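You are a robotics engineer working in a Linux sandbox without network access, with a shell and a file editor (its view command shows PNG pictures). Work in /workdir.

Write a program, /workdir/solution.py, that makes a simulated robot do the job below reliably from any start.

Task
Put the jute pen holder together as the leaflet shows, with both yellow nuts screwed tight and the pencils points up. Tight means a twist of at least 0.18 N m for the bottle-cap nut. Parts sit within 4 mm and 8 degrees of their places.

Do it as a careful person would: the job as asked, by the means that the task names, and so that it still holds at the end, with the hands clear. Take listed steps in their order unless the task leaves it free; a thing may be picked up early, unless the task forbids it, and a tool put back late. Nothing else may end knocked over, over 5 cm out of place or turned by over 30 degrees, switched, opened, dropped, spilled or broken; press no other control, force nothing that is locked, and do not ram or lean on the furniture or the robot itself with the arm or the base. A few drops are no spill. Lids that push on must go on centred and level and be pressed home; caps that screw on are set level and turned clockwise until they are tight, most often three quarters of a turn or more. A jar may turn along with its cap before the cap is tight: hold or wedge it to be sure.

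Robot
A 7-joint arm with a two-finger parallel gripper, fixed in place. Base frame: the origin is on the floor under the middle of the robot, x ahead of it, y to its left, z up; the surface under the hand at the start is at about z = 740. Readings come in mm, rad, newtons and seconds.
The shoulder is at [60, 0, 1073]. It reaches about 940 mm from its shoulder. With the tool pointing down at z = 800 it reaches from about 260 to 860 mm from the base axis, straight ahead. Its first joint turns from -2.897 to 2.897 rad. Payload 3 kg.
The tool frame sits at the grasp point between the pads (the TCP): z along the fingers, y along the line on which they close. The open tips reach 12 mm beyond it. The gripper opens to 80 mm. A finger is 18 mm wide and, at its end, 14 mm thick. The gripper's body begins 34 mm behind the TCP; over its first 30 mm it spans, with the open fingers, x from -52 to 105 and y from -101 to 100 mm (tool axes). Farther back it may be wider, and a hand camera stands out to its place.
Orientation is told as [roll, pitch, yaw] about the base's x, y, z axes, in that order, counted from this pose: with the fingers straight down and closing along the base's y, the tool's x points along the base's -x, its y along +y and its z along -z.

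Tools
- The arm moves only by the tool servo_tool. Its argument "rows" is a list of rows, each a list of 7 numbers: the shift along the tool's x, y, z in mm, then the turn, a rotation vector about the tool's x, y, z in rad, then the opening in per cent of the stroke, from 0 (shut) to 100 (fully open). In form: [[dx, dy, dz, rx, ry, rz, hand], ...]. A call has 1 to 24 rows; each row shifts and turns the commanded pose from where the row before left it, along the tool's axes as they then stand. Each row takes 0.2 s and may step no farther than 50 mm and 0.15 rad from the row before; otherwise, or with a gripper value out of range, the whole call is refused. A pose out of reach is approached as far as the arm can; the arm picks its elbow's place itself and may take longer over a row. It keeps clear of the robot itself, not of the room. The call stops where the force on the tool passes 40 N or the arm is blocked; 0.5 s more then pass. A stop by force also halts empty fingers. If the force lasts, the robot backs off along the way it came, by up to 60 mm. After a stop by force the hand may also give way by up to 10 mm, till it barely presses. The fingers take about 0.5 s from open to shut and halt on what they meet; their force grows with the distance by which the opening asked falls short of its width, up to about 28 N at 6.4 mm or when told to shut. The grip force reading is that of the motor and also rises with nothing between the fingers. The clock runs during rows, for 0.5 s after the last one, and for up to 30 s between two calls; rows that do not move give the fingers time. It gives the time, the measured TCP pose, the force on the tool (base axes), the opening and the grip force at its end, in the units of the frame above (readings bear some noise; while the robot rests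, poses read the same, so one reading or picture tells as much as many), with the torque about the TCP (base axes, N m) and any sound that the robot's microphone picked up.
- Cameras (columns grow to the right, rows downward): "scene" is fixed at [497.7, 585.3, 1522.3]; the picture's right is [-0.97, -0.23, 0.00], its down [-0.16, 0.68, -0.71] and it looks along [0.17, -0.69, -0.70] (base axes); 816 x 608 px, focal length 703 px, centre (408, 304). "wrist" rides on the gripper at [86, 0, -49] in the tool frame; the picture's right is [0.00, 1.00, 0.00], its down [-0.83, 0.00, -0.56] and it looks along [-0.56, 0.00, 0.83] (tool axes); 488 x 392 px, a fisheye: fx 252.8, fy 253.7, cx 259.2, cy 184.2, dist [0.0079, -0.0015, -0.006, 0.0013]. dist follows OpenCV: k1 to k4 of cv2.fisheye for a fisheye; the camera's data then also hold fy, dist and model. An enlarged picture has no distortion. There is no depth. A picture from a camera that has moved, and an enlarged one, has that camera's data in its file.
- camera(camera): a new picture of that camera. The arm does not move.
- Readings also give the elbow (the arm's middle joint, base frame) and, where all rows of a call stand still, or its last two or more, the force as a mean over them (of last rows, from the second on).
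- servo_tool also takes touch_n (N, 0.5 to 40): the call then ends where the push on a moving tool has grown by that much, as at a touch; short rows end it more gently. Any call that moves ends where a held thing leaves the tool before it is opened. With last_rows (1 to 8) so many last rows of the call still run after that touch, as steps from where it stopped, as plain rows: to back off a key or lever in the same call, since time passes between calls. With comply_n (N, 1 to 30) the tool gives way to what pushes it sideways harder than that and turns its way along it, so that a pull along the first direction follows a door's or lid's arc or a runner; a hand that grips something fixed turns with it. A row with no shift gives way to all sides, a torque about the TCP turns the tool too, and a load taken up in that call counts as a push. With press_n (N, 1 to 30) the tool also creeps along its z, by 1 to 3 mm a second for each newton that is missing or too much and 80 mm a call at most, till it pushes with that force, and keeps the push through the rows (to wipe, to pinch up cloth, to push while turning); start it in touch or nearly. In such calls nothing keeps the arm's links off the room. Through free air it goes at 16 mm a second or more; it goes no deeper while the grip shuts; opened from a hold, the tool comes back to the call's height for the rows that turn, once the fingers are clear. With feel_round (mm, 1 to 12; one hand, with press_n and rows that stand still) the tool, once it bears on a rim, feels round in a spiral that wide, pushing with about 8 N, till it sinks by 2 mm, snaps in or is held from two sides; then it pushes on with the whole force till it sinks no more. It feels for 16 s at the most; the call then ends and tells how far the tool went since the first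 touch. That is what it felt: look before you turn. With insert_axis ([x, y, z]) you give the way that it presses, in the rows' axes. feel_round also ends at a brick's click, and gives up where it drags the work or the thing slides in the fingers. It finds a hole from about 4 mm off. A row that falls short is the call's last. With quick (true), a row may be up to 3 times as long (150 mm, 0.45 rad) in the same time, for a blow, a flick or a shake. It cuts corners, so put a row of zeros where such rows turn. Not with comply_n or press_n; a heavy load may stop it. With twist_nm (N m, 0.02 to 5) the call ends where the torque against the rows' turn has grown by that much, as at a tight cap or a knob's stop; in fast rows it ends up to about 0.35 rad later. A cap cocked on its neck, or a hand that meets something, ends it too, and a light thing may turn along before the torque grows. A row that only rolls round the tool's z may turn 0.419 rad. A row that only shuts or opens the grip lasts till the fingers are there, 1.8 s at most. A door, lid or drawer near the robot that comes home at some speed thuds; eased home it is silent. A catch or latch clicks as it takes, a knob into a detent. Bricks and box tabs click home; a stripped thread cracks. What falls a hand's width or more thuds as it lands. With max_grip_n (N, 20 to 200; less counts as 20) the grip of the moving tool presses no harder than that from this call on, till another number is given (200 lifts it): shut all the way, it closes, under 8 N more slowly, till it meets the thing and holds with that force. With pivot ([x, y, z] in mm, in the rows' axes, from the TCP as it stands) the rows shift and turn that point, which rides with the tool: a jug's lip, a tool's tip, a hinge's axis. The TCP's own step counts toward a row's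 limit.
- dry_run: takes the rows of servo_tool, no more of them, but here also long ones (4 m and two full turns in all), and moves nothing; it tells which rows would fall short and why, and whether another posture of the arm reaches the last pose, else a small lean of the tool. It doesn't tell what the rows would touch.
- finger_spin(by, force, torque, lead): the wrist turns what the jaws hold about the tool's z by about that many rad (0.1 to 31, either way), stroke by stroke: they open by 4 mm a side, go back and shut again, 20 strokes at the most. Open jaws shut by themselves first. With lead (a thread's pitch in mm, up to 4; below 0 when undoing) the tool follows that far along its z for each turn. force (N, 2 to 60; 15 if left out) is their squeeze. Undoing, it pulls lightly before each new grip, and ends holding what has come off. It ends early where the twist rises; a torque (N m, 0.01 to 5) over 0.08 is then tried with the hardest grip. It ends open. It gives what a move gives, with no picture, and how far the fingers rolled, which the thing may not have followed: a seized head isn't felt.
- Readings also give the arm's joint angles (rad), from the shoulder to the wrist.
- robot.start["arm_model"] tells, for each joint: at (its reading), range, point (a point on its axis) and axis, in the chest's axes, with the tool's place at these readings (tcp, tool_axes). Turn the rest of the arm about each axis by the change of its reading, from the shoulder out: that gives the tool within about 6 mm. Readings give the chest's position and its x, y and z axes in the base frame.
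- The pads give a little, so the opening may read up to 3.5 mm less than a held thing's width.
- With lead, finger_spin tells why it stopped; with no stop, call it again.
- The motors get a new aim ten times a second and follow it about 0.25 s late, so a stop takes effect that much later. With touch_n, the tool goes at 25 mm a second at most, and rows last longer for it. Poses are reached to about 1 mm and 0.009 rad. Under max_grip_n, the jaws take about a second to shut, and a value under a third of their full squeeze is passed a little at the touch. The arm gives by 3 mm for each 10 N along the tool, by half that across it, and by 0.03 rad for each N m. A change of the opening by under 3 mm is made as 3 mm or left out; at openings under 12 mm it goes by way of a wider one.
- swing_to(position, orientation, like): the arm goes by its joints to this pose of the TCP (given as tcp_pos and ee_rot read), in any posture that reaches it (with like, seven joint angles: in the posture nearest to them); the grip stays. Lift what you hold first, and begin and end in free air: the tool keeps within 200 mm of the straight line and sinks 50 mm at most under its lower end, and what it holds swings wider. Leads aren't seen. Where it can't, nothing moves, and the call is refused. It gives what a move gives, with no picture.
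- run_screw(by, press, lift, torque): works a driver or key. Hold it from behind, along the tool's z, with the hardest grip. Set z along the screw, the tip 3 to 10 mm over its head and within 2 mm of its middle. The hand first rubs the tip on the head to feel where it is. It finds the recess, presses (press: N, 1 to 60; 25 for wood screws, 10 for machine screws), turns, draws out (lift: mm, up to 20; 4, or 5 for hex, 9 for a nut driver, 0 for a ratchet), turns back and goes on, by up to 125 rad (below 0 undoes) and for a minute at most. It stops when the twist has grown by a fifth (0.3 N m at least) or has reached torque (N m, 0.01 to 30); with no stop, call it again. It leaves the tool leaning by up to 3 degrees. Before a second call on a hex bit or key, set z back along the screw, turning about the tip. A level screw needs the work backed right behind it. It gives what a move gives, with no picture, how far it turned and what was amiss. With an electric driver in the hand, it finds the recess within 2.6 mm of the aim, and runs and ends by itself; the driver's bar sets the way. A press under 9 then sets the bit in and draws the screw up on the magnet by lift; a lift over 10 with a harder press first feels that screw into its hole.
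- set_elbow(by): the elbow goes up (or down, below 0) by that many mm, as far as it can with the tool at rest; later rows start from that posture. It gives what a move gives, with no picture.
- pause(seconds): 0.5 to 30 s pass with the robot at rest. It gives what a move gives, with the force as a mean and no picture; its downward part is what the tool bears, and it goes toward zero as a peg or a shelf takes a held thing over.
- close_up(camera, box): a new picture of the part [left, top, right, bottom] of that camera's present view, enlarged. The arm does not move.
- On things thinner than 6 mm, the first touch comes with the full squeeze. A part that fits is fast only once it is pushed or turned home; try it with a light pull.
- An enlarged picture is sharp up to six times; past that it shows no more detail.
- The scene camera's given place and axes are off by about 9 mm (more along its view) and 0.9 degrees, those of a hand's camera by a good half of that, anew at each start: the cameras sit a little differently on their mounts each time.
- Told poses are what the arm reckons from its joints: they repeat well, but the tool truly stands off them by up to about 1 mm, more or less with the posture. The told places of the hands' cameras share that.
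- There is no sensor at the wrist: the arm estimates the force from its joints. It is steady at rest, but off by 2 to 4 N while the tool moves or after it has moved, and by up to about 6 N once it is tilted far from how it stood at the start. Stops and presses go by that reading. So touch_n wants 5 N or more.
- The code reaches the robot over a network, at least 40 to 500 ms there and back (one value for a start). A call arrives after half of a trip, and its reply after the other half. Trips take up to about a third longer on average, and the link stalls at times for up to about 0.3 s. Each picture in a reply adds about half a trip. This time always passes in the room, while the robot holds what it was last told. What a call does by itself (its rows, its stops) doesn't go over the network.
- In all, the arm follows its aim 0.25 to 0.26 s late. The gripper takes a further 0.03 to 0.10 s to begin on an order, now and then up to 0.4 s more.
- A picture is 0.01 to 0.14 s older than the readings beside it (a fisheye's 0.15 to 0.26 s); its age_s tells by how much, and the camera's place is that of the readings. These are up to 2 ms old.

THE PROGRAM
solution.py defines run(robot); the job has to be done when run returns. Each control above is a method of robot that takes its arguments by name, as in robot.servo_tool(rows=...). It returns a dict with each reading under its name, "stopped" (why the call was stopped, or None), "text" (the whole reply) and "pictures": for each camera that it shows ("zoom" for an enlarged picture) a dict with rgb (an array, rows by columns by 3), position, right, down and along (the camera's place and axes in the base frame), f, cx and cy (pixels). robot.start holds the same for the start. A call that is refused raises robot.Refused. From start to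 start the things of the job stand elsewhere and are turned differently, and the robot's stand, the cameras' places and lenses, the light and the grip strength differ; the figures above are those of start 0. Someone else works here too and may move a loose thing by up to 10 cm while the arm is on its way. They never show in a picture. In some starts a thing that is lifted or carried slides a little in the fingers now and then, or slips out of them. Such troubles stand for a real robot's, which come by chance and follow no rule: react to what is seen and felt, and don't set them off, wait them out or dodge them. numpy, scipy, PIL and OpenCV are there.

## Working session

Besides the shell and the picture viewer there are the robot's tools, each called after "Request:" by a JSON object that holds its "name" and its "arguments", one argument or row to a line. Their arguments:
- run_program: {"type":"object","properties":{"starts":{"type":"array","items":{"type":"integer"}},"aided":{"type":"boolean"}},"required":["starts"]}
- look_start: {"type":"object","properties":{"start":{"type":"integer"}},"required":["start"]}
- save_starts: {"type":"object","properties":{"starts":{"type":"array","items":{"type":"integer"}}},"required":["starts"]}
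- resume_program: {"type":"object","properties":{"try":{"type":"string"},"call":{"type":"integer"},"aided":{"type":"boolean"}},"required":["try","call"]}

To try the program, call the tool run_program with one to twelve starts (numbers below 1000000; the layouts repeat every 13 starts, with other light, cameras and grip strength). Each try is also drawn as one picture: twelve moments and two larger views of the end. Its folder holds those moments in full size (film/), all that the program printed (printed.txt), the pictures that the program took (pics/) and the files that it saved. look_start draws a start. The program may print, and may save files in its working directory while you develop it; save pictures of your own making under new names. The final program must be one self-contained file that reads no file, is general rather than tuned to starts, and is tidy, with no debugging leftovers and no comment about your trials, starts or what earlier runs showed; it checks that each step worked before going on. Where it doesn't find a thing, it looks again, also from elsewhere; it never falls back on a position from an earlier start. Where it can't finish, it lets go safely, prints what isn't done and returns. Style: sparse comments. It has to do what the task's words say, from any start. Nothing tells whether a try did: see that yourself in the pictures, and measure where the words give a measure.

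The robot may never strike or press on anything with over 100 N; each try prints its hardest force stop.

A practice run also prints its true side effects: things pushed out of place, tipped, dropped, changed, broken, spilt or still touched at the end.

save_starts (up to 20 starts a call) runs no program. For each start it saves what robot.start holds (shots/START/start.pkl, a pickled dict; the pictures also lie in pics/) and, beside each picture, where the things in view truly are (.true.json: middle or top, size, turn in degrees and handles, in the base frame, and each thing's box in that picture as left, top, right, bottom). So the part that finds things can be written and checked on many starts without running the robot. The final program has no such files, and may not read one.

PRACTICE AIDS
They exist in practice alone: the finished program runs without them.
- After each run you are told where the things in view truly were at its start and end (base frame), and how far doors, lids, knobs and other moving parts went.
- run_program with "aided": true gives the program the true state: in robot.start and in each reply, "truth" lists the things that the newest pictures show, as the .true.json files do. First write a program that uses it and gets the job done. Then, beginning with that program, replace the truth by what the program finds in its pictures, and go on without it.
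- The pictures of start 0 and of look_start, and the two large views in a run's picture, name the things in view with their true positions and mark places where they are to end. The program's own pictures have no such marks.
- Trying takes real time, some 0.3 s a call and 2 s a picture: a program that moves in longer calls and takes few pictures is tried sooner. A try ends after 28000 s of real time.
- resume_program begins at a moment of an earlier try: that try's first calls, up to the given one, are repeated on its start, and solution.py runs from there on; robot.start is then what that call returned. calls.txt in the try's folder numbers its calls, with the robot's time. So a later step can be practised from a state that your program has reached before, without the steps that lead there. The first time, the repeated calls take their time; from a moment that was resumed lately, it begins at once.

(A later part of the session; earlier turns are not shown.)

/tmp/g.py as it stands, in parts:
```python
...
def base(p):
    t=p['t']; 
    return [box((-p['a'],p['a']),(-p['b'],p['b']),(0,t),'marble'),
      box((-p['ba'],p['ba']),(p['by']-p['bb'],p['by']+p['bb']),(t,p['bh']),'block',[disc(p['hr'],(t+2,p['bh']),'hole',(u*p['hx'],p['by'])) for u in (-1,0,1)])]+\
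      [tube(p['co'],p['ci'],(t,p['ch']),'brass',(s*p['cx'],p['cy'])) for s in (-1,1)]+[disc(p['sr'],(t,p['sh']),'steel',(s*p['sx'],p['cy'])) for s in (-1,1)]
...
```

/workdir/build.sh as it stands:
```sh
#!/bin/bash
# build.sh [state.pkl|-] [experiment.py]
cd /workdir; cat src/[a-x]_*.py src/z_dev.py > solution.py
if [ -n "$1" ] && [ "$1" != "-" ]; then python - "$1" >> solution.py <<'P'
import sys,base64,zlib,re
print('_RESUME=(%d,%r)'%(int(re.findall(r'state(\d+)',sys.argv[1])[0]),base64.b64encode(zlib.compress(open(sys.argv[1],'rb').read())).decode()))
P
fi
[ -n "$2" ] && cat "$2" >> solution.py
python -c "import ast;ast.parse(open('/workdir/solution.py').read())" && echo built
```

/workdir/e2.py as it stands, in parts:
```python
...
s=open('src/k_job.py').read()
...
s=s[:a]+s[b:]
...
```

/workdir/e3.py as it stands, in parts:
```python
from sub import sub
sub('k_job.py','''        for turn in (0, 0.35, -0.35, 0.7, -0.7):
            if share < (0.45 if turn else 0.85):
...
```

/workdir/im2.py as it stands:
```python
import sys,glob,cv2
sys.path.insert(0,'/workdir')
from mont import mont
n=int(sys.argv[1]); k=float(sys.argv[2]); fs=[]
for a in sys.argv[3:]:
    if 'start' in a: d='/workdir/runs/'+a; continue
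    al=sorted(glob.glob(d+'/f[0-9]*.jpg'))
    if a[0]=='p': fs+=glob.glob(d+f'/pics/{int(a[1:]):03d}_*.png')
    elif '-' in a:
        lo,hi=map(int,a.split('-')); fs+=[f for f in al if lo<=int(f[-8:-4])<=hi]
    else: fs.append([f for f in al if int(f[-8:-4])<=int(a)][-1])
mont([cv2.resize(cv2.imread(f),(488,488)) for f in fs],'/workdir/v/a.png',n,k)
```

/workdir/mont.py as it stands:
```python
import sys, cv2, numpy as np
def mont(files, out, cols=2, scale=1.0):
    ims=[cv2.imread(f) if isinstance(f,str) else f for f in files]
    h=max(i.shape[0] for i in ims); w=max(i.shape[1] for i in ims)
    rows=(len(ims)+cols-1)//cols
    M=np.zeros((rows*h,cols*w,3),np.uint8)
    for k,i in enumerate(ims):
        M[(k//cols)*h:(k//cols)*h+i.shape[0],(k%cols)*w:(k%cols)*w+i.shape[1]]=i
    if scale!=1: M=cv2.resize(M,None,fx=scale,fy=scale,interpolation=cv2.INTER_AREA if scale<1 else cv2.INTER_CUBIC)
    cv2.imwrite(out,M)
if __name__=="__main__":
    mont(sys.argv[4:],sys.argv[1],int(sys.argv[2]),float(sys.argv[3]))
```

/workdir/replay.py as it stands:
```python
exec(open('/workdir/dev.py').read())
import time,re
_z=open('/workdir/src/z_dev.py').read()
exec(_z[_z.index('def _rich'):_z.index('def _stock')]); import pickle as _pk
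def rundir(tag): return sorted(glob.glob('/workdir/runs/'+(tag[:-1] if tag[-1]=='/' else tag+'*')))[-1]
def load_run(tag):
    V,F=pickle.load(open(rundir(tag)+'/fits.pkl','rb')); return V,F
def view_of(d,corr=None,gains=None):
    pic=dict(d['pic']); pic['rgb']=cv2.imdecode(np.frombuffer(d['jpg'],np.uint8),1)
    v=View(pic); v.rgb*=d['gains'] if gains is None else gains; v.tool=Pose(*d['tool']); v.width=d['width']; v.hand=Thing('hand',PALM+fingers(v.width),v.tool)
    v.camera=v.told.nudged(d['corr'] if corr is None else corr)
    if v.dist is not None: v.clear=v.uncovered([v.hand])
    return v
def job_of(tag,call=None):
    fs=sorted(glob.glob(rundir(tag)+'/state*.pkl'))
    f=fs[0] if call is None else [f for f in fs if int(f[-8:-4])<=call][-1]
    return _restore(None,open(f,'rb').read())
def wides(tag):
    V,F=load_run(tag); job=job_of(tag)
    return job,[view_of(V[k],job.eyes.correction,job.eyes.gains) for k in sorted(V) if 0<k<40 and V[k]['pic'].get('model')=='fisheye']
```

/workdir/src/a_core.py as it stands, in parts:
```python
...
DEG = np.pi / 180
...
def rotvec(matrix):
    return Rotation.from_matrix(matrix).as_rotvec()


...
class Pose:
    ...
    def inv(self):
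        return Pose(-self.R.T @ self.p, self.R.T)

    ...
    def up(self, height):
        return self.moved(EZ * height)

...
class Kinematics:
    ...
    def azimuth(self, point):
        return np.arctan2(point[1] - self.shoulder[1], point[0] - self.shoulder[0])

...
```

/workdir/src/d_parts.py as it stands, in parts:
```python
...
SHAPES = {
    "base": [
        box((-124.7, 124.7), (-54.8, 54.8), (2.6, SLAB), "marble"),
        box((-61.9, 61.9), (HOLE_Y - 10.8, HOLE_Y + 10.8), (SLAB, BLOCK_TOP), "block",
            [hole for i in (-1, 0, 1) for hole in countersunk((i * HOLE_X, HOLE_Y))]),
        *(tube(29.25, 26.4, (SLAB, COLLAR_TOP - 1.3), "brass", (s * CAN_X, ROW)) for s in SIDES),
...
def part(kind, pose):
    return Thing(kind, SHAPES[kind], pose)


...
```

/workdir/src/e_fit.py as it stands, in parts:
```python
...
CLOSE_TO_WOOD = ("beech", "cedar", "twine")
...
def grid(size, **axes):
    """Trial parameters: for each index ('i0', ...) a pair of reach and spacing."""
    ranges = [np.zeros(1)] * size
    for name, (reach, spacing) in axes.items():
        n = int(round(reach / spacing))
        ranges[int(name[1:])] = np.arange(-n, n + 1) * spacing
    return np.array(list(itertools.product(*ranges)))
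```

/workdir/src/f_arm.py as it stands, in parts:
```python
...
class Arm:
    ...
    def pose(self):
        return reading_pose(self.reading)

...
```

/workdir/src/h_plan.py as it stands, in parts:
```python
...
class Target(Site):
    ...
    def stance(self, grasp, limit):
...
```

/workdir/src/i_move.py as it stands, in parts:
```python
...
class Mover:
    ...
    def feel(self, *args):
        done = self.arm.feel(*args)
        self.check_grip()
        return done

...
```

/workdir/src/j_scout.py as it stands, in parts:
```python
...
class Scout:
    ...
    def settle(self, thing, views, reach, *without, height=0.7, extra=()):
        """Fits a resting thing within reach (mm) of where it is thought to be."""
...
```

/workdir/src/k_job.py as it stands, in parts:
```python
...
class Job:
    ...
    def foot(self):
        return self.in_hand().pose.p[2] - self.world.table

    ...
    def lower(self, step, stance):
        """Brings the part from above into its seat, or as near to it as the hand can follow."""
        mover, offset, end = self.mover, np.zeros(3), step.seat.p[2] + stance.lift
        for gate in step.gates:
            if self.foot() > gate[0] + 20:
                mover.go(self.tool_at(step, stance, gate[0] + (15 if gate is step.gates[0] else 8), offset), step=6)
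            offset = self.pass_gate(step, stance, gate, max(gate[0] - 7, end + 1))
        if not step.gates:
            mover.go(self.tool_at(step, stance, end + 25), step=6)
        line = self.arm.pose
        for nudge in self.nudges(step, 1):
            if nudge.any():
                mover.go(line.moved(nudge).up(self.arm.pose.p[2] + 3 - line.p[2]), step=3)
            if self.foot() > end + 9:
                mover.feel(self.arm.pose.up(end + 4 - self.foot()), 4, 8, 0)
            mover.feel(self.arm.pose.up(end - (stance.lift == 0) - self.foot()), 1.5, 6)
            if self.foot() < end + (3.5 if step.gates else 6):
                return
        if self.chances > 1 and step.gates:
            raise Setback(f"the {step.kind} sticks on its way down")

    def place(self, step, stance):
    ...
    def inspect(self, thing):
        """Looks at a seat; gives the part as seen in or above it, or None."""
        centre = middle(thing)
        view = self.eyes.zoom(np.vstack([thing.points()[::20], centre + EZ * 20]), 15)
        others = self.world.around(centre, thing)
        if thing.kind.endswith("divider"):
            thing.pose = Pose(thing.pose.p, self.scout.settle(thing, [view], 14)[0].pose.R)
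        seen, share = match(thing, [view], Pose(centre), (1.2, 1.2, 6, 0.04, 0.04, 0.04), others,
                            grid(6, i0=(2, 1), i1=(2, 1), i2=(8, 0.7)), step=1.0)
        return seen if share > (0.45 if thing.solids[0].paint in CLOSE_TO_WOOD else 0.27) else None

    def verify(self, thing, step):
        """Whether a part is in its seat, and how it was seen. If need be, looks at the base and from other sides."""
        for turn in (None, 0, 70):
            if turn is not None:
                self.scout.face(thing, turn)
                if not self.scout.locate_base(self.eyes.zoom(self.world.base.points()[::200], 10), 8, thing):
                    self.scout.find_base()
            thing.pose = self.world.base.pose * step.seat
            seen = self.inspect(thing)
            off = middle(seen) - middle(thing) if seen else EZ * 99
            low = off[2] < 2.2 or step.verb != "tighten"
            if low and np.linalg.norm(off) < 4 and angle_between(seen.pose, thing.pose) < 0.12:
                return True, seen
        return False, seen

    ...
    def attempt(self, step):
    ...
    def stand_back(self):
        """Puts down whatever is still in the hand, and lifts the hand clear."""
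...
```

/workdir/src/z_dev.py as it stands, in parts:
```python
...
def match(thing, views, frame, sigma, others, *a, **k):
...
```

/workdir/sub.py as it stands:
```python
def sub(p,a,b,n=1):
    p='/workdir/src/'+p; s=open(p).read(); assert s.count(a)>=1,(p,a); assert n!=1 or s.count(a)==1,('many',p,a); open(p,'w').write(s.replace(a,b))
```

View /workdir/v/a.png

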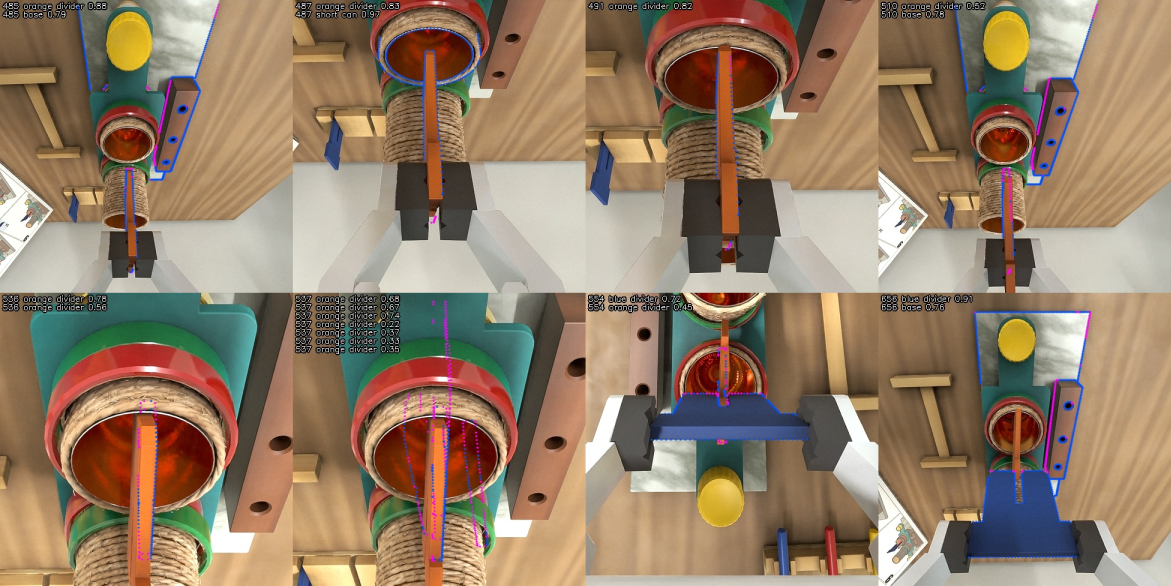

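```bash
cd /workdir && cat > t_piv.py <<'E'
exec(open('/workdir/replay.py').read())
import sys
runs=sys.argv[1:]
for d in [x for r in runs for x in sorted(glob.glob('runs/'+r))]:
    tag=d[5:]+'/'
    try: V,F=load_run(tag)
    except Exception: continue
    L=open(d+'/log.txt').read().split('\n'); out=[]
    for c,kind,tp,fp,sig,oth,a,k in F:
        if 'divider' not in kind or tuple(sig)[:3]!=(0.05,0.4,3) or V[c]['width']>10: continue
        i=[i for i,l in enumerate(L) if l.startswith('[%4d'%c) and 'fit '+kind in l][0]
        tr=re.findall(r'tilt (\d+)',L[i+1]); tr=tr[0] if tr else '?'
        v=view_of(V[c]); th=part(kind,Pose(*tp)); pads=Pose(*fp); O=[part(o[0],Pose(o[1],o[2])) for o in oth if o[0] in SHAPES]
        s0,h0=match(th,[v],pads,sig,O,*a,**k)
        s1,h1=match(th,[v],pads,(0.05,0.4,3,0.01,0.06,0.01),O,grid(6,i2=(12,0.5),i4=(0.3,0.015)),(1.5,1,.8),0.5)
        f=lambda s:(lambda d:f"{d.p[2]:.1f}/{np.degrees(rotvec(d.R))[1]:.1f}")(pads.inv()*s.pose*th.pose.inv()*pads)
        out.append(f"{c}{kind[0]} T{tr} {f(s0)} {h0:.2f}>{f(s1)} {h1:.2f}")
    print(d[5:],' | '.join(out[:7]))
E
OMP_NUM_THREADS=1 python t_piv.py '053_*' '051_start13*'
```

```text
053_start147 616o T2 -1.8/-0.0 0.91>-1.3/-1.2 0.88 | 618o T2 -0.7/-0.0 0.84>-0.6/-0.6 0.85 | 622o T2 0.2/-0.0 0.87>0.4/-0.8 0.85
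053_start148 524o T0 0.0/0.0 0.85>1.0/1.5 0.80 | 526o T0 0.4/0.0 0.86>2.0/3.1 0.82 | 530o T0 0.2/0.0 0.91>0.4/1.4 0.87
053_start149 497o T0 -1.7/0.0 0.86>-1.2/0.9 0.86 | 499o T0 0.0/0.0 0.91>0.4/0.6 0.92 | 503o T0 -0.0/-0.0 0.97>0.1/0.1 0.97
053_start150 580o T0 -0.2/0.0 0.82>0.5/1.0 0.84 | 582o T0 0.0/0.0 0.96>2.2/3.3 0.89 | 586o T0 0.5/0.0 0.95>1.9/2.1 0.92
053_start151 508o T0 -0.2/-0.0 0.84>-0.2/-0.0 0.84 | 510o T0 -0.7/0.0 0.89>0.0/0.5 0.90 | 514o T0 0.5/0.0 0.92>0.6/0.6 0.91
053_start152 520o T0 0.3/-0.0 0.75>-0.1/-1.8 0.69 | 522o T0 -4.1/0.0 0.60>-2.6/2.3 0.58 | 526o T0 0.1/0.0 0.52>1.2/1.9 0.51
053_start153 507o T0 -1.1/0.0 0.87>-0.2/-4.3 0.96 | 509o T0 -0.0/0.0 0.95>0.1/-0.4 0.93 | 513o T0 0.0/0.0 0.94>-0.7/3.5 0.89
053_start154 491o T0 -0.2/0.0 0.86>1.0/1.7 0.84 | 493o T0 0.0/0.0 0.93>-0.3/-0.4 0.92 | 497o T0 -0.0/0.0 0.87>2.0/2.4 0.84
053_start155 
053_start156 485o T0 -0.3/0.0 0.89>-0.4/-0.2 0.87 | 487o T5 -3.2/0.0 0.83>0.1/5.8 0.79 | 491o T8 -0.5/0.0 0.80>-0.3/5.2 0.80 | 510o T? -0.7/0.0 0.51>-0.6/0.9 0.51 | 512o T? -0.4/0.0 0.60>-0.4/-1.4 0.61 | 516o T? -0.9/0.0 0.63>-1.2/1.7 0.65
053_start157 502o T0 0.2/0.0 0.78>1.3/1.7 0.75 | 504o T0 -0.0/0.0 0.85>2.4/3.9 0.78 | 508o T0 0.0/0.0 0.75>0.3/0.5 0.60
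053_start158 675o T0 -0.2/0.0 0.90>-0.1/0.1 0.90 | 677o T0 0.0/0.0 0.94>0.1/0.3 0.94 | 681o T0 -0.1/0.0 0.97>0.1/1.3 0.95
051_start135 678o T0 0.5/0.0 0.91>1.4/1.3 0.91 | 680o T0 1.1/0.0 0.91>2.1/-1.1 0.92 | 684o T0 -0.1/0.0 0.94>-1.8/3.8 0.90
051_start136 537o T0 -0.8/-0.0 0.85>-1.4/1.1 0.87 | 539o T0 0.1/-0.0 0.88>-0.5/0.7 0.89 | 543o T0 0.1/0.0 0.90>0.1/0.1 0.90
051_start137 524o T0 0.1/-0.0 0.89>-0.2/-0.5 0.88 | 526o T0 0.0/-0.0 0.95>-0.3/-0.5 0.91 | 530o T0 0.2/0.0 0.90>-0.1/0.1 0.92
051_start138 543o T0 -0.0/0.0 0.93>0.0/0.1 0.90 | 545o T0 0.2/0.0 0.90>1.2/-1.6 0.98 | 549o T0 -0.1/0.0 0.98>-0.1/0.1 0.94
051_start139 507o T0 -0.2/-0.0 0.82>-0.4/-0.4 0.78 | 509o T0 0.0/-0.0 0.85>-0.1/-0.3 0.87 | 513o T0 -0.1/-0.0 0.92>-0.1/-0.0 0.93
```

```bash
cd /workdir && awk '{c=substr($0,2,4)+0} c>=296 && c<=312' runs/053_start155/log.txt | cut -c1-170; for f in runs/0[2-5]*_start*/log.txt; do awk -v F=$f '/=== STEP/{k=$0} /STOPOVER/{ if (k ~ /nut|reel|can/) print substr(F,6,13), substr(k,28,14), substr($0,22,110)}' $f; done | awk '{n=$1; sub(/.*start/,"",n); sub(/\/.*/,"",n); print n%13, $0}' | sort -n | grep "nut" | cut -c1-150 | tail -22; python im2.py 3 0.7 053_start155/ 297-311 > /dev/null
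```

```text
[ 296  546.1]     fit nut            sh 0.88 d [-0.39  0.45 -0.92] deg [-0.8  0.   0. ] 0.1s
[ 296  546.1]   tight after 1080
[ 296  546.1] === STEP fit the nut [-105.   16.   60.]
[ 296  546.1] STATE nut
[ 296  546.1]   planning rough=True True 0.8s
[ 296  546.1]   plan STOPOVER c5.0+12.0 w30 at [-2.  0. 22.] tilt -34 pick hd -36 roll 15 op 44 rm 2.9 slack 2
[ 298  553.5]       SWING posture off [-0.03  0.    0.05 -0.01 -0.09  0.01  0.04]
[ 300  555.1]     fit nut            sh 1.00 d [-0.08 -0.04 -0.25] deg [-0.  0.  0.] 0.0s
[ 300  555.1]         truth err [-0.62  0.66  0.15] tilt 0 mine 0.0
[ 302  559.9]       move ok err [-0.06  0.2   0.34] mrad [-4. -6. -1.] F [0.6, 1.4, -0.6] touch
[ 303  561.3]       grip (16,) -> 29.4 27.9 F [1.0, 1.1, -0.2]
[ 305  564.2]   taken width 29.4
[ 306  564.2]     fit nut            sh 0.32 d [-0.   -0.03 -1.87] deg [-0.  0. -0.] 0.0s
[ 306  564.2]         truth err [-0.24 -1.64 -1.25] tilt 1 mine 15.4
[ 306  564.2]     fit nut            sh 0.63 d [-0.89 -0.55 -1.29] deg [-1.4 -0.1 -0.2] 0.0s
[ 306  564.2]         truth err [-0.68 -0.4  -0.91] tilt 1 mine 14.1
[ 306  564.2]     fit nut            sh 0.33 d [4.07 0.09 3.91] deg [ 0.6 -3.1  0. ] 0.1s
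[ 306  564.2]   put seat [-190.91 -134.32    0.23] c0.0 hd 144 op 38 rm 12.0 lift 0
[ 308  571.8]   stopped: the held thing left the tool; the commanded pose is now the measured one F [1.0, 1.6, 2.6] T [-0.08, 0.05, -0.08]
[ 308  571.8]   SOUND heard: thud
[ 309  572.9]   SOUND heard: thud
[ 309  572.9]       grip (16.0,) -> 16.0 0.0 F [-0.7, 1.4, 1.5]
[ 310  573.9]       SWING posture off [ 0.07  0.16 -0.03 -0.22 -0.15  0.02 -0.3 ]
[ 311  575.1]       grip (16.0,) -> 16.0 0.1 F [-0.6, 1.3, 1.5]
[ 311  575.1] !!! SETBACK the nut slipped out
[ 312  576.5]       grip (38,) -> 38.1 0.1 F [-0.5, 1.3, 1.5]
[ 312  576.5] === STEP fit the nut [-105.   16.   60.]
[ 312  576.5] STATE nut
[ 312  576.5]   SEARCH nut [460.78 439.49 850.27]
1 043_start105/ the nut [-105. STOPOVER c3.9+2.8 w30 at [ 0.  0. -2.] tilt 54 pick hd -146 roll -0 op 44 rm 2.8 slack 126
2 024_start67/l the nut [-105. STOPOVER c3.9+2.6 w30 at [ 0.  0. -2.] tilt 54 pick hd 132 roll -0 op 44 rm 2.5 slack 198
2 043_start106/ the nut [-105. STOPOVER c3.9+2.9 w30 at [ 0.  0. -2.] tilt 54 pick hd -128 roll -0 op 44 rm 2.5 slack 129
2 043_start106/ the nut [-105. STOPOVER c3.9+3.0 w30 at [ 0.  0. -2.] tilt 54 pick hd -98 roll -0 op 44 rm 2.5 slack 191
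4 024_start69/l the nut [-105. STOPOVER c3.9+0.4 w30 at [ 0.  0. -2.] tilt 54 pick hd 5 roll -1 op 44 rm 4.3 slack 139
5 043_start109/ the nut [-105. STOPOVER c5.0+0.2 w30 at [0. 0. 4.] tilt -78 pick hd -179 roll 0 op 44 rm 7.9 slack 140
8 024_start73/l the nut [-105. STOPOVER c9.1+6.5 w30 at [ 5.  0. 17.] tilt -46 pick hd 94 roll 1 op 44 rm 0.2 slack 186
8 043_start112/ the nut [-105. STOPOVER c3.9+3.0 w30 at [ 0.  0. -2.] tilt 54 pick hd -111 roll -0 op 44 rm 2.5 slack 236
8 051_start138/ the nut [-105. STOPOVER c3.9+2.4 w30 at [ 0.  0. -2.] tilt 54 pick hd 29 roll 0 op 44 rm 3.1 slack 237
12 023_start64/l the nut [-105. STOPOVER c5.0+12.9 w30 at [-2.  0. 22.] tilt -34 pick hd -36 roll 15 op 44 rm 3.7 slack 1
12 026_start77/l the nut [-105. STOPOVER c5.0+11.7 w30 at [-2.  0. 22.] tilt -34 pick hd -35 roll 15 op 44 rm 2.6 slack 3
12 039_start90/l the nut [-105. STOPOVER c5.0+12.2 w30 at [-2.  0. 22.] tilt -34 pick hd -37 roll 15 op 44 rm 4.2 slack 1
12 043_start103/ the nut [-105. STOPOVER c5.0+13.4 w30 at [-2.  0. 22.] tilt -34 pick hd -36 roll 15 op 44 rm 1.7 slack 2
12 048_start116/ the nut [-105. STOPOVER c5.0+11.5 w30 at [-2.  0. 22.] tilt -34 pick hd -36 roll 15 op 44 rm 3.8 slack 2
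12 050_start129/ the nut [-105. STOPOVER c5.0+13.5 w30 at [-2.  0. 22.] tilt -34 pick hd -36 roll 15 op 44 rm 3.2 slack 1
12 051_start142/ the nut [-105. STOPOVER c5.0+14.2 w30 at [-2.  0. 22.] tilt -34 pick hd -36 roll 15 op 44 rm 3.6 slack 0
12 053_start155/ the nut [-105. STOPOVER c5.0+12.0 w30 at [-2.  0. 22.] tilt -34 pick hd -36 roll 15 op 44 rm 2.9 slack 2
```

View /workdir/v/a.png

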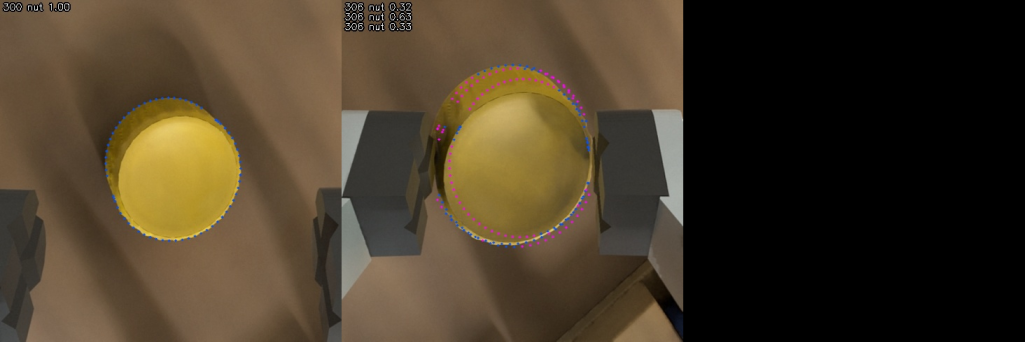

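```bash
cd /workdir && python - <<'E'
from sub import sub
sub('k_job.py','''        for turn in (None, 0, 70):
            if turn is not None:
''','''        # Edge on, a divider does not show how high or how level it sits.
        slant = 135 + (self.world.base.pose.yaw - self.arm.kin.azimuth(thing.pose.p)) / DEG
        for turn in (slant, slant + 90, slant - 70) if thing.kind.endswith("divider") else (None, 0, 70):
            if turn is not None:
''')
sub('k_job.py','''            if self.foot() > end + 9:
                mover.feel(self.arm.pose.up(end + 4 - self.foot()), 4, 8, 0)
            mover.feel(self.arm.pose.up(end - (stance.lift == 0) - self.foot()), 1.5, 6)
''','''            if self.foot() > end + 9:
                mover.feel(self.arm.pose.up(end + 4 - self.foot()), 4, 8, 0)
            if self.foot() < end + 15:
                mover.feel(self.arm.pose.up(end - (stance.lift == 0) - self.foot()), 1.5, 6)
''')
sub('k_job.py','''        if self.chances > 1 and step.gates:
            raise''','''        if self.chances > 1 and step.gates:
            self.chances *= step.detours > 2 or not step.kind.endswith("divider")
            raise''')
sub('k_job.py','''        if thing.kind.endswith("divider"):
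            thing.pose = Pose(thing.pose.p, self.scout.settle(thing, [view], 14)[0].pose.R)
''','''        needed = 0.45 if thing.solids[0].paint in CLOSE_TO_WOOD else 0.27
        if thing.kind.endswith("divider"):
            thing.pose, needed = Pose(thing.pose.p, self.scout.settle(thing, [view], 14)[0].pose.R), 0.5
''')
sub('k_job.py','''        return seen if share > (0.45 if thing.solids[0].paint in CLOSE_TO_WOOD else 0.27) else None
''','''        return seen if share > needed else None
''')
E
grep -n "CLOSE_TO_WOOD =" src/*.py; grep -h "move ok" runs/053_start149/log.txt | awk '/touch/' | sed 's/.*err \[//; s/\].*//' | awk '{print $3}' | sort -n | tail -3
cat > x_div2.py <<'E'
_LIM=[12,3000]
def _experiment(job):
    while len(job.left)>3 and job.left[0].attempts<20 and job.scout.searches<3: job.attempt(job.left[0])
    job.stand_back()
E
./build.sh runs/053_start156/state0508.pkl x_div2.py;  python an.py 053_start158 | grep -E "orange|yellow" | cut -c1-420
```

```text
src/e_fit.py:29:CLOSE_TO_WOOD = ("beech", "cedar", "twine")
1.59
1.8
2.14
built
 515 orange divider c0.6+0.5 t10 rm12.0 sl 41: 96(e1.8) |put c0.4 rm2.8 l0: <stopped: stopped in row 4: the held thing left the tool; the commanded> <!!! SETBACK the orange divider slipped out>
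 529 orange divider <SEARCH orange divider [711.31 452.15 922.61]> 70(e2.2) <CONFIRM True orange divider [689.8 344.7 754.7] tilt 117 TRUTH [([691.0, 343.0, 754.0], 79.0, 117)]> False
 543 orange divider <planning rough=True False 1.2s> <planning rough=True True 1.3s> <blockers ['blue divider']> STOPOVER c0.6+0.6 t25 rm12.0 sl 35: b95(e1.9) b77(e2.1) |put c0.4 rm12.0 l0: b89 low0.1
 564 orange divider <planning rough=True True 1.4s> STOPOVER c7.5+12.4 t-78 rm2.7 sl 2: <!!! SETBACK a place is out of reach>
 564 orange divider <planning rough=True True 1.5s> STOPOVER c7.5+12.8 t78 rm2.7 sl 2: <!!! SETBACK a place is out of reach>
 564 orange divider <planning rough=True True 1.4s> STOPOVER c7.5+19.4 t-78 rm2.7 sl 2: <!!! SETBACK a place is out of reach>
 564 orange divider <planning rough=True True 1.3s> <blockers []> <!!! SETBACK the orange divider cannot be gripped where it is>
 564 orange divider <SEARCH orange divider [689.84 344.72 754.66]> 71(e2.2) <CONFIRM True orange divider [689.7 344.7 754.5] tilt 117 TRUTH [([691.0, 343.0, 754.0], 79.0, 117)]> False
 579 orange divider <planning rough=True True 1.3s> <blockers []> STOP3 <SEARCH orange divider [689.72 344.69 754.53]> 82(e2.0) <CONFIRM True orange divider [693.4 343.6 754.1] tilt 114 TRUTH [([695.0, 343.0, 753.0], 79.0, 114)]> False
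 602 orange divider <planning rough=True True 1.5s> STOPOVER c6.1+11.7 t-85 rm0.4 sl 21: 76 <!!! SETBACK the grip missed>
 613 orange divider <planning rough=True True 1.6s> STOPOVER c6.1+10.3 t-85 rm1.3 sl 20: 67(e1.8)
 618 orange divider <planning rough=True True 1.5s> STOPOVER c8.8+4.3 t78 rm0.9 sl 34: 61(e1.7) 89(e1.9) |put c14.1 rm12.0 l4: 63(e8.4) STOP4 low10.6
 640 orange divider STOPOVER c6.1+2.0 t56 rm9.7 sl 206: 92 73 |put c3.3 rm4.9 l4: 75(e1.6) low4.7
 660 orange divider c0.5+0.5 t-0 rm12.0 sl 125: 90 |put c0.3 rm5.4 l0: 91 b73(e1.9) 92 s94 96 > low47.8 97 True
 687 orange divider 98
 721 orange divider 86
 723 orange divider 90
 752 yellow pencil  c0.0+0.4 t54 rm3.2 sl 135: 92 <stopped: stopped in row 4: the held thing left the tool; the commanded> <!!! SETBACK the yellow pencil slipped out>
 767 yellow pencil  <SEARCH yellow pencil [720.32  27.35 804.84]> 84 <CONFIRM True yellow pencil [721.   29.2 758.3] tilt 90 TRUTH [([721.0, 25.0, 758.0], 175.0, 90)]> False
 782 yellow pencil  c0.0+0.4 t54 rm3.4 sl 134: 94 <stopped: stopped in row 3: the held thing left the tool; the commanded> <!!! SETBACK the yellow pencil slipped out>
 794 yellow pencil  <SEARCH yellow pencil [719.94  28.08 779.6 ]> 89 <CONFIRM True yellow pencil [719.5  29.7 758.9] tilt 90 TRUTH [([720.0, 26.0, 758.0], 175.0, 90)]> False
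 809 yellow pencil  c0.0+0.4 t54 rm4.0 sl 135: 96 |put c0.1 rm9.9 l0: 98 b71(e1.8) 85 b78(e1.7) 89(e1.8) > STOP3 low21.6 91(e2.8) True
```

Request:
{"name": "resume_program", "arguments": {
  "try": "053_start156",
  "call": 508,
  "aided": true
}}

```text
start 156: the program ran to its end; ended at 1345 s after 267 calls; force stops 1, the hardest at 40 N; side effects: none; picture: runs/054_start156/film.png
truly, at the start (base frame, mm): marble pen holder base middle [678.0, -79.0, 773.0], turned -136.0 degrees; tall twine-wound can middle [807.0, 162.0, 798.0], turned -94.0 degrees; short twine-wound can middle [900.0, 121.0, 775.0], turned -110.0 degrees; white cotton reel middle [697.0, 173.0, 757.0], turned -174.0 degrees; white cotton reel middle [531.0, -177.0, 757.0], turned 7.0 degrees; plywood yoke middle [764.0, -166.0, 758.0], turned -134.0 degrees; red bangle middle [349.0, -275.0, 746.0], turned -34.0 degrees; green bangle middle [675.0, -253.0, 746.0], turned 59.0 degrees; green bangle middle [418.0, -29.0, 746.0], turned 107.0 degrees; red bangle middle [680.0, -404.0, 746.0], turned -27.0 degrees; orange divider middle [879.0, 7.0, 772.0], turned -134.0 degrees; blue divider middle [911.0, -23.0, 772.0], turned -134.0 degrees; red colouring pencil middle [594.0, -307.0, 758.0], turned 136.0 degrees; yellow colouring pencil middle [617.0, -334.0, 758.0], turned -44.0 degrees; blue colouring pencil middle [567.0, -281.0, 758.0], turned -44.0 degrees; bottle-cap nut middle [494.0, 71.0, 747.0], turned -160.0 degrees
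truly, at the end (base frame, mm): marble pen holder base middle [677.0, -79.0, 773.0], turned -136.0 degrees; tall twine-wound can middle [713.0, -68.0, 816.0], turned -109.0 degrees; short twine-wound can middle [665.0, -114.0, 793.0], turned -71.0 degrees; white cotton reel middle [763.0, -17.0, 775.0], turned 170.0 degrees; white cotton reel middle [613.0, -164.0, 775.0], turned -59.0 degrees; plywood yoke middle [689.0, -90.0, 794.0], turned -136.0 degrees; red bangle middle [664.0, -114.0, 815.0], turned -88.0 degrees; green bangle middle [711.0, -67.0, 815.0], turned 163.0 degrees; green bangle middle [665.0, -114.0, 803.0], turned 12.0 degrees; red bangle middle [713.0, -69.0, 803.0], turned -3.0 degrees; orange divider middle [668.0, -111.0, 840.0], turned -145.0 degrees; blue divider middle [911.0, -23.0, 772.0], turned -134.0 degrees; red colouring pencil middle [594.0, -307.0, 758.0], turned 136.0 degrees; yellow colouring pencil middle [617.0, -334.0, 758.0], turned -44.0 degrees; blue colouring pencil middle [567.0, -281.0, 758.0], turned -44.0 degrees; bottle-cap nut middle [613.0, -164.0, 804.0], turned 157.0 degrees
Trying to fit the orange divider: the orange divider is not to be found.
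Trying to fit the orange divider: the orange divider is not to be found.
Trying to fit the orange divider: the orange divider is not to be found.
calls 775 clock 1344.9 left 9 setbacks 3
```

```bash
cd /workdir && ls && wc -l src/*.py && python an.py 054_start156 | tail -60
```

```text
an.py
b_conf.py
build.sh
cal.pkl
conf.pkl
dev.py
e1.py
e2.py
e3.py
e4.py
e5.py
e6.py
exp0.py
exp1.py
exp2.py
exp3.py
false.pkl
final_v1.py
frames.pkl
g_conf.py
im2.py
ims.py
layouts.pkl
light.pkl
mk_conf.py
mock.py
mont.py
pics
r0.pkl
r0h.pkl
r1.pkl
r1h.pkl
r2.pkl
replay.py
runs
s_conf.py
shots
solution.py
src
src_bak1
src_bak10
src_bak11
src_bak12
src_bak13
src_bak2
src_bak3
src_bak4
src_bak5
src_bak6
src_bak7
src_bak8
src_bak9
start0
sub.py
survey_load.py
survey_load2.py
t1.py
t_106.py
t_108.py
t_110.py
t_110b.py
t_145.py
t_145b.py
t_cal.py
t_cal2.py
t_clut.py
t_col.py
t_det.py
t_dim.py
t_dim2.py
t_div.py
t_div2.py
t_drag.py
t_drag2.py
t_dry.py
t_exit.py
t_false.py
t_fb.py
t_fing.py
t_free.py
t_gate.py
t_hand.py
t_hit.py
t_leaf.py
t_lie.py
t_light.py
t_map.py
t_marg.py
t_pads.py
t_pads2.py
t_piv.py
t_plan.py
t_reel.py
t_route.py
t_srch.py
t_stock.py
t_top.py
t_tum.py
t_tw.py
t_wb.py
t_x.py
t_y.py
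tab.py
tl.py
v
v_conf.py
wb.pkl
wd.py
x1.py
x_base.py
x_div.py
x_div2.py
x_drag.py
x_drop.py
x_drop2.py
x_lay.py
x_leaf.py
x_one.py
x_str.py
x_str2.py
x_tmp.py
x_two.py
   178 src/a_core.py
    65 src/b_view.py
   137 src/c_solid.py
    85 src/d_parts.py
   216 src/e_fit.py
   142 src/f_arm.py
   140 src/g_chart.py
    88 src/g_world.py
   320 src/h_plan.py
   146 src/i_move.py
   412 src/j_scout.py
   584 src/k_job.py
   169 src/z_dev.py
  2682 total
##### 054_start156

 508 orange divider |put c0.2 rm6.9 l0: 54 b77 60 s95 63 > STOP22 STOP21 STOP22 STOP20 STOP21 STOP20 low71.7 b89 17 b74 32 b91 24 <SEARCH orange divider [ 664.7  -113.03  815.98]> <!!! SETBACK the orange divider is not to be found>
 572 orange divider b89 23 b78 27 b90 22 <SEARCH orange divider [ 664.7  -113.03  815.98]> 10 <CONFIRM False orange divider [ 676.6 -105.2  840. ] tilt 48 TRUTH [([668.0, -112.0, 840.0], -145.0, 56)]> 35 <CONFIRM False orange divider [ 670.9 -127.1  790. ] tilt 0 TRUTH [([668.0, -112.0, 840.0], -145.0, 56)]> 64 <CONFIRM False orange divider [ 692.6 -113.5  790. ] tilt 0 TRUTH [([668.0, -112.0, 840.0], -145.0, 56)]> 30 <CONFIRM False orange divider [701.  -90.2 790. ] tilt 0 TRUTH [([668.0, -112.0, 840.0], -145.0, 56)]> 56 <CONFIRM False orange divider [ 720.1 -124.9  772. ] tilt 0 TRUTH [([668.0, -112.0, 840.0], -145.0, 56)]> 44 <CONFIRM False orange divider [660.9 -98.  790. ] tilt 0 TRUTH [([668.0, -112.0, 840.0], -145.0, 56)]> <!!! SETBACK the orange divider is not to be found>
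 664 orange divider b89 18 b75 37 b90 20 <SEARCH orange divider [ 664.7  -113.03  815.98]> 28 <CONFIRM False orange divider [ 692.6 -100.2  825.7] tilt 161 TRUTH [([668.0, -112.0, 840.0], -145.0, 56)]> 43 <CONFIRM False orange divider [ 667.  -131.7  790. ] tilt 0 TRUTH [([668.0, -112.0, 840.0], -145.0, 56)]> 44 <CONFIRM False orange divider [685.4 -98.6 852.6] tilt 141 TRUTH [([668.0, -112.0, 840.0], -145.0, 56)]> 14 <CONFIRM False orange divider [ 511.6 -456.8  772. ] tilt 0 TRUTH [([668.0, -112.0, 840.0], -145.0, 56)]> 37 <CONFIRM False orange divider [ 696.5 -116.6  790. ] tilt 0 TRUTH [([668.0, -112.0, 840.0], -145.0, 56)]> 1 <CONFIRM False orange divider [ 719.5 -128.5  772. ] tilt 0 TRUTH [([668.0, -111.0, 840.0], -145.0, 56)]> 50 <CONFIRM False orange divider [ 684.4 -152.2  772. ] tilt 0 TRUTH [([668.0, -111.0, 840.0], -145.0, 56)]> 41 <CONFIRM False orange divider [ 685.9 -142.1  790. ] tilt 0 TRUTH [([668.0, -111.0, 840.0], -145.0, 56)]> <!!! SETBACK the orange divider is not to be found>
```

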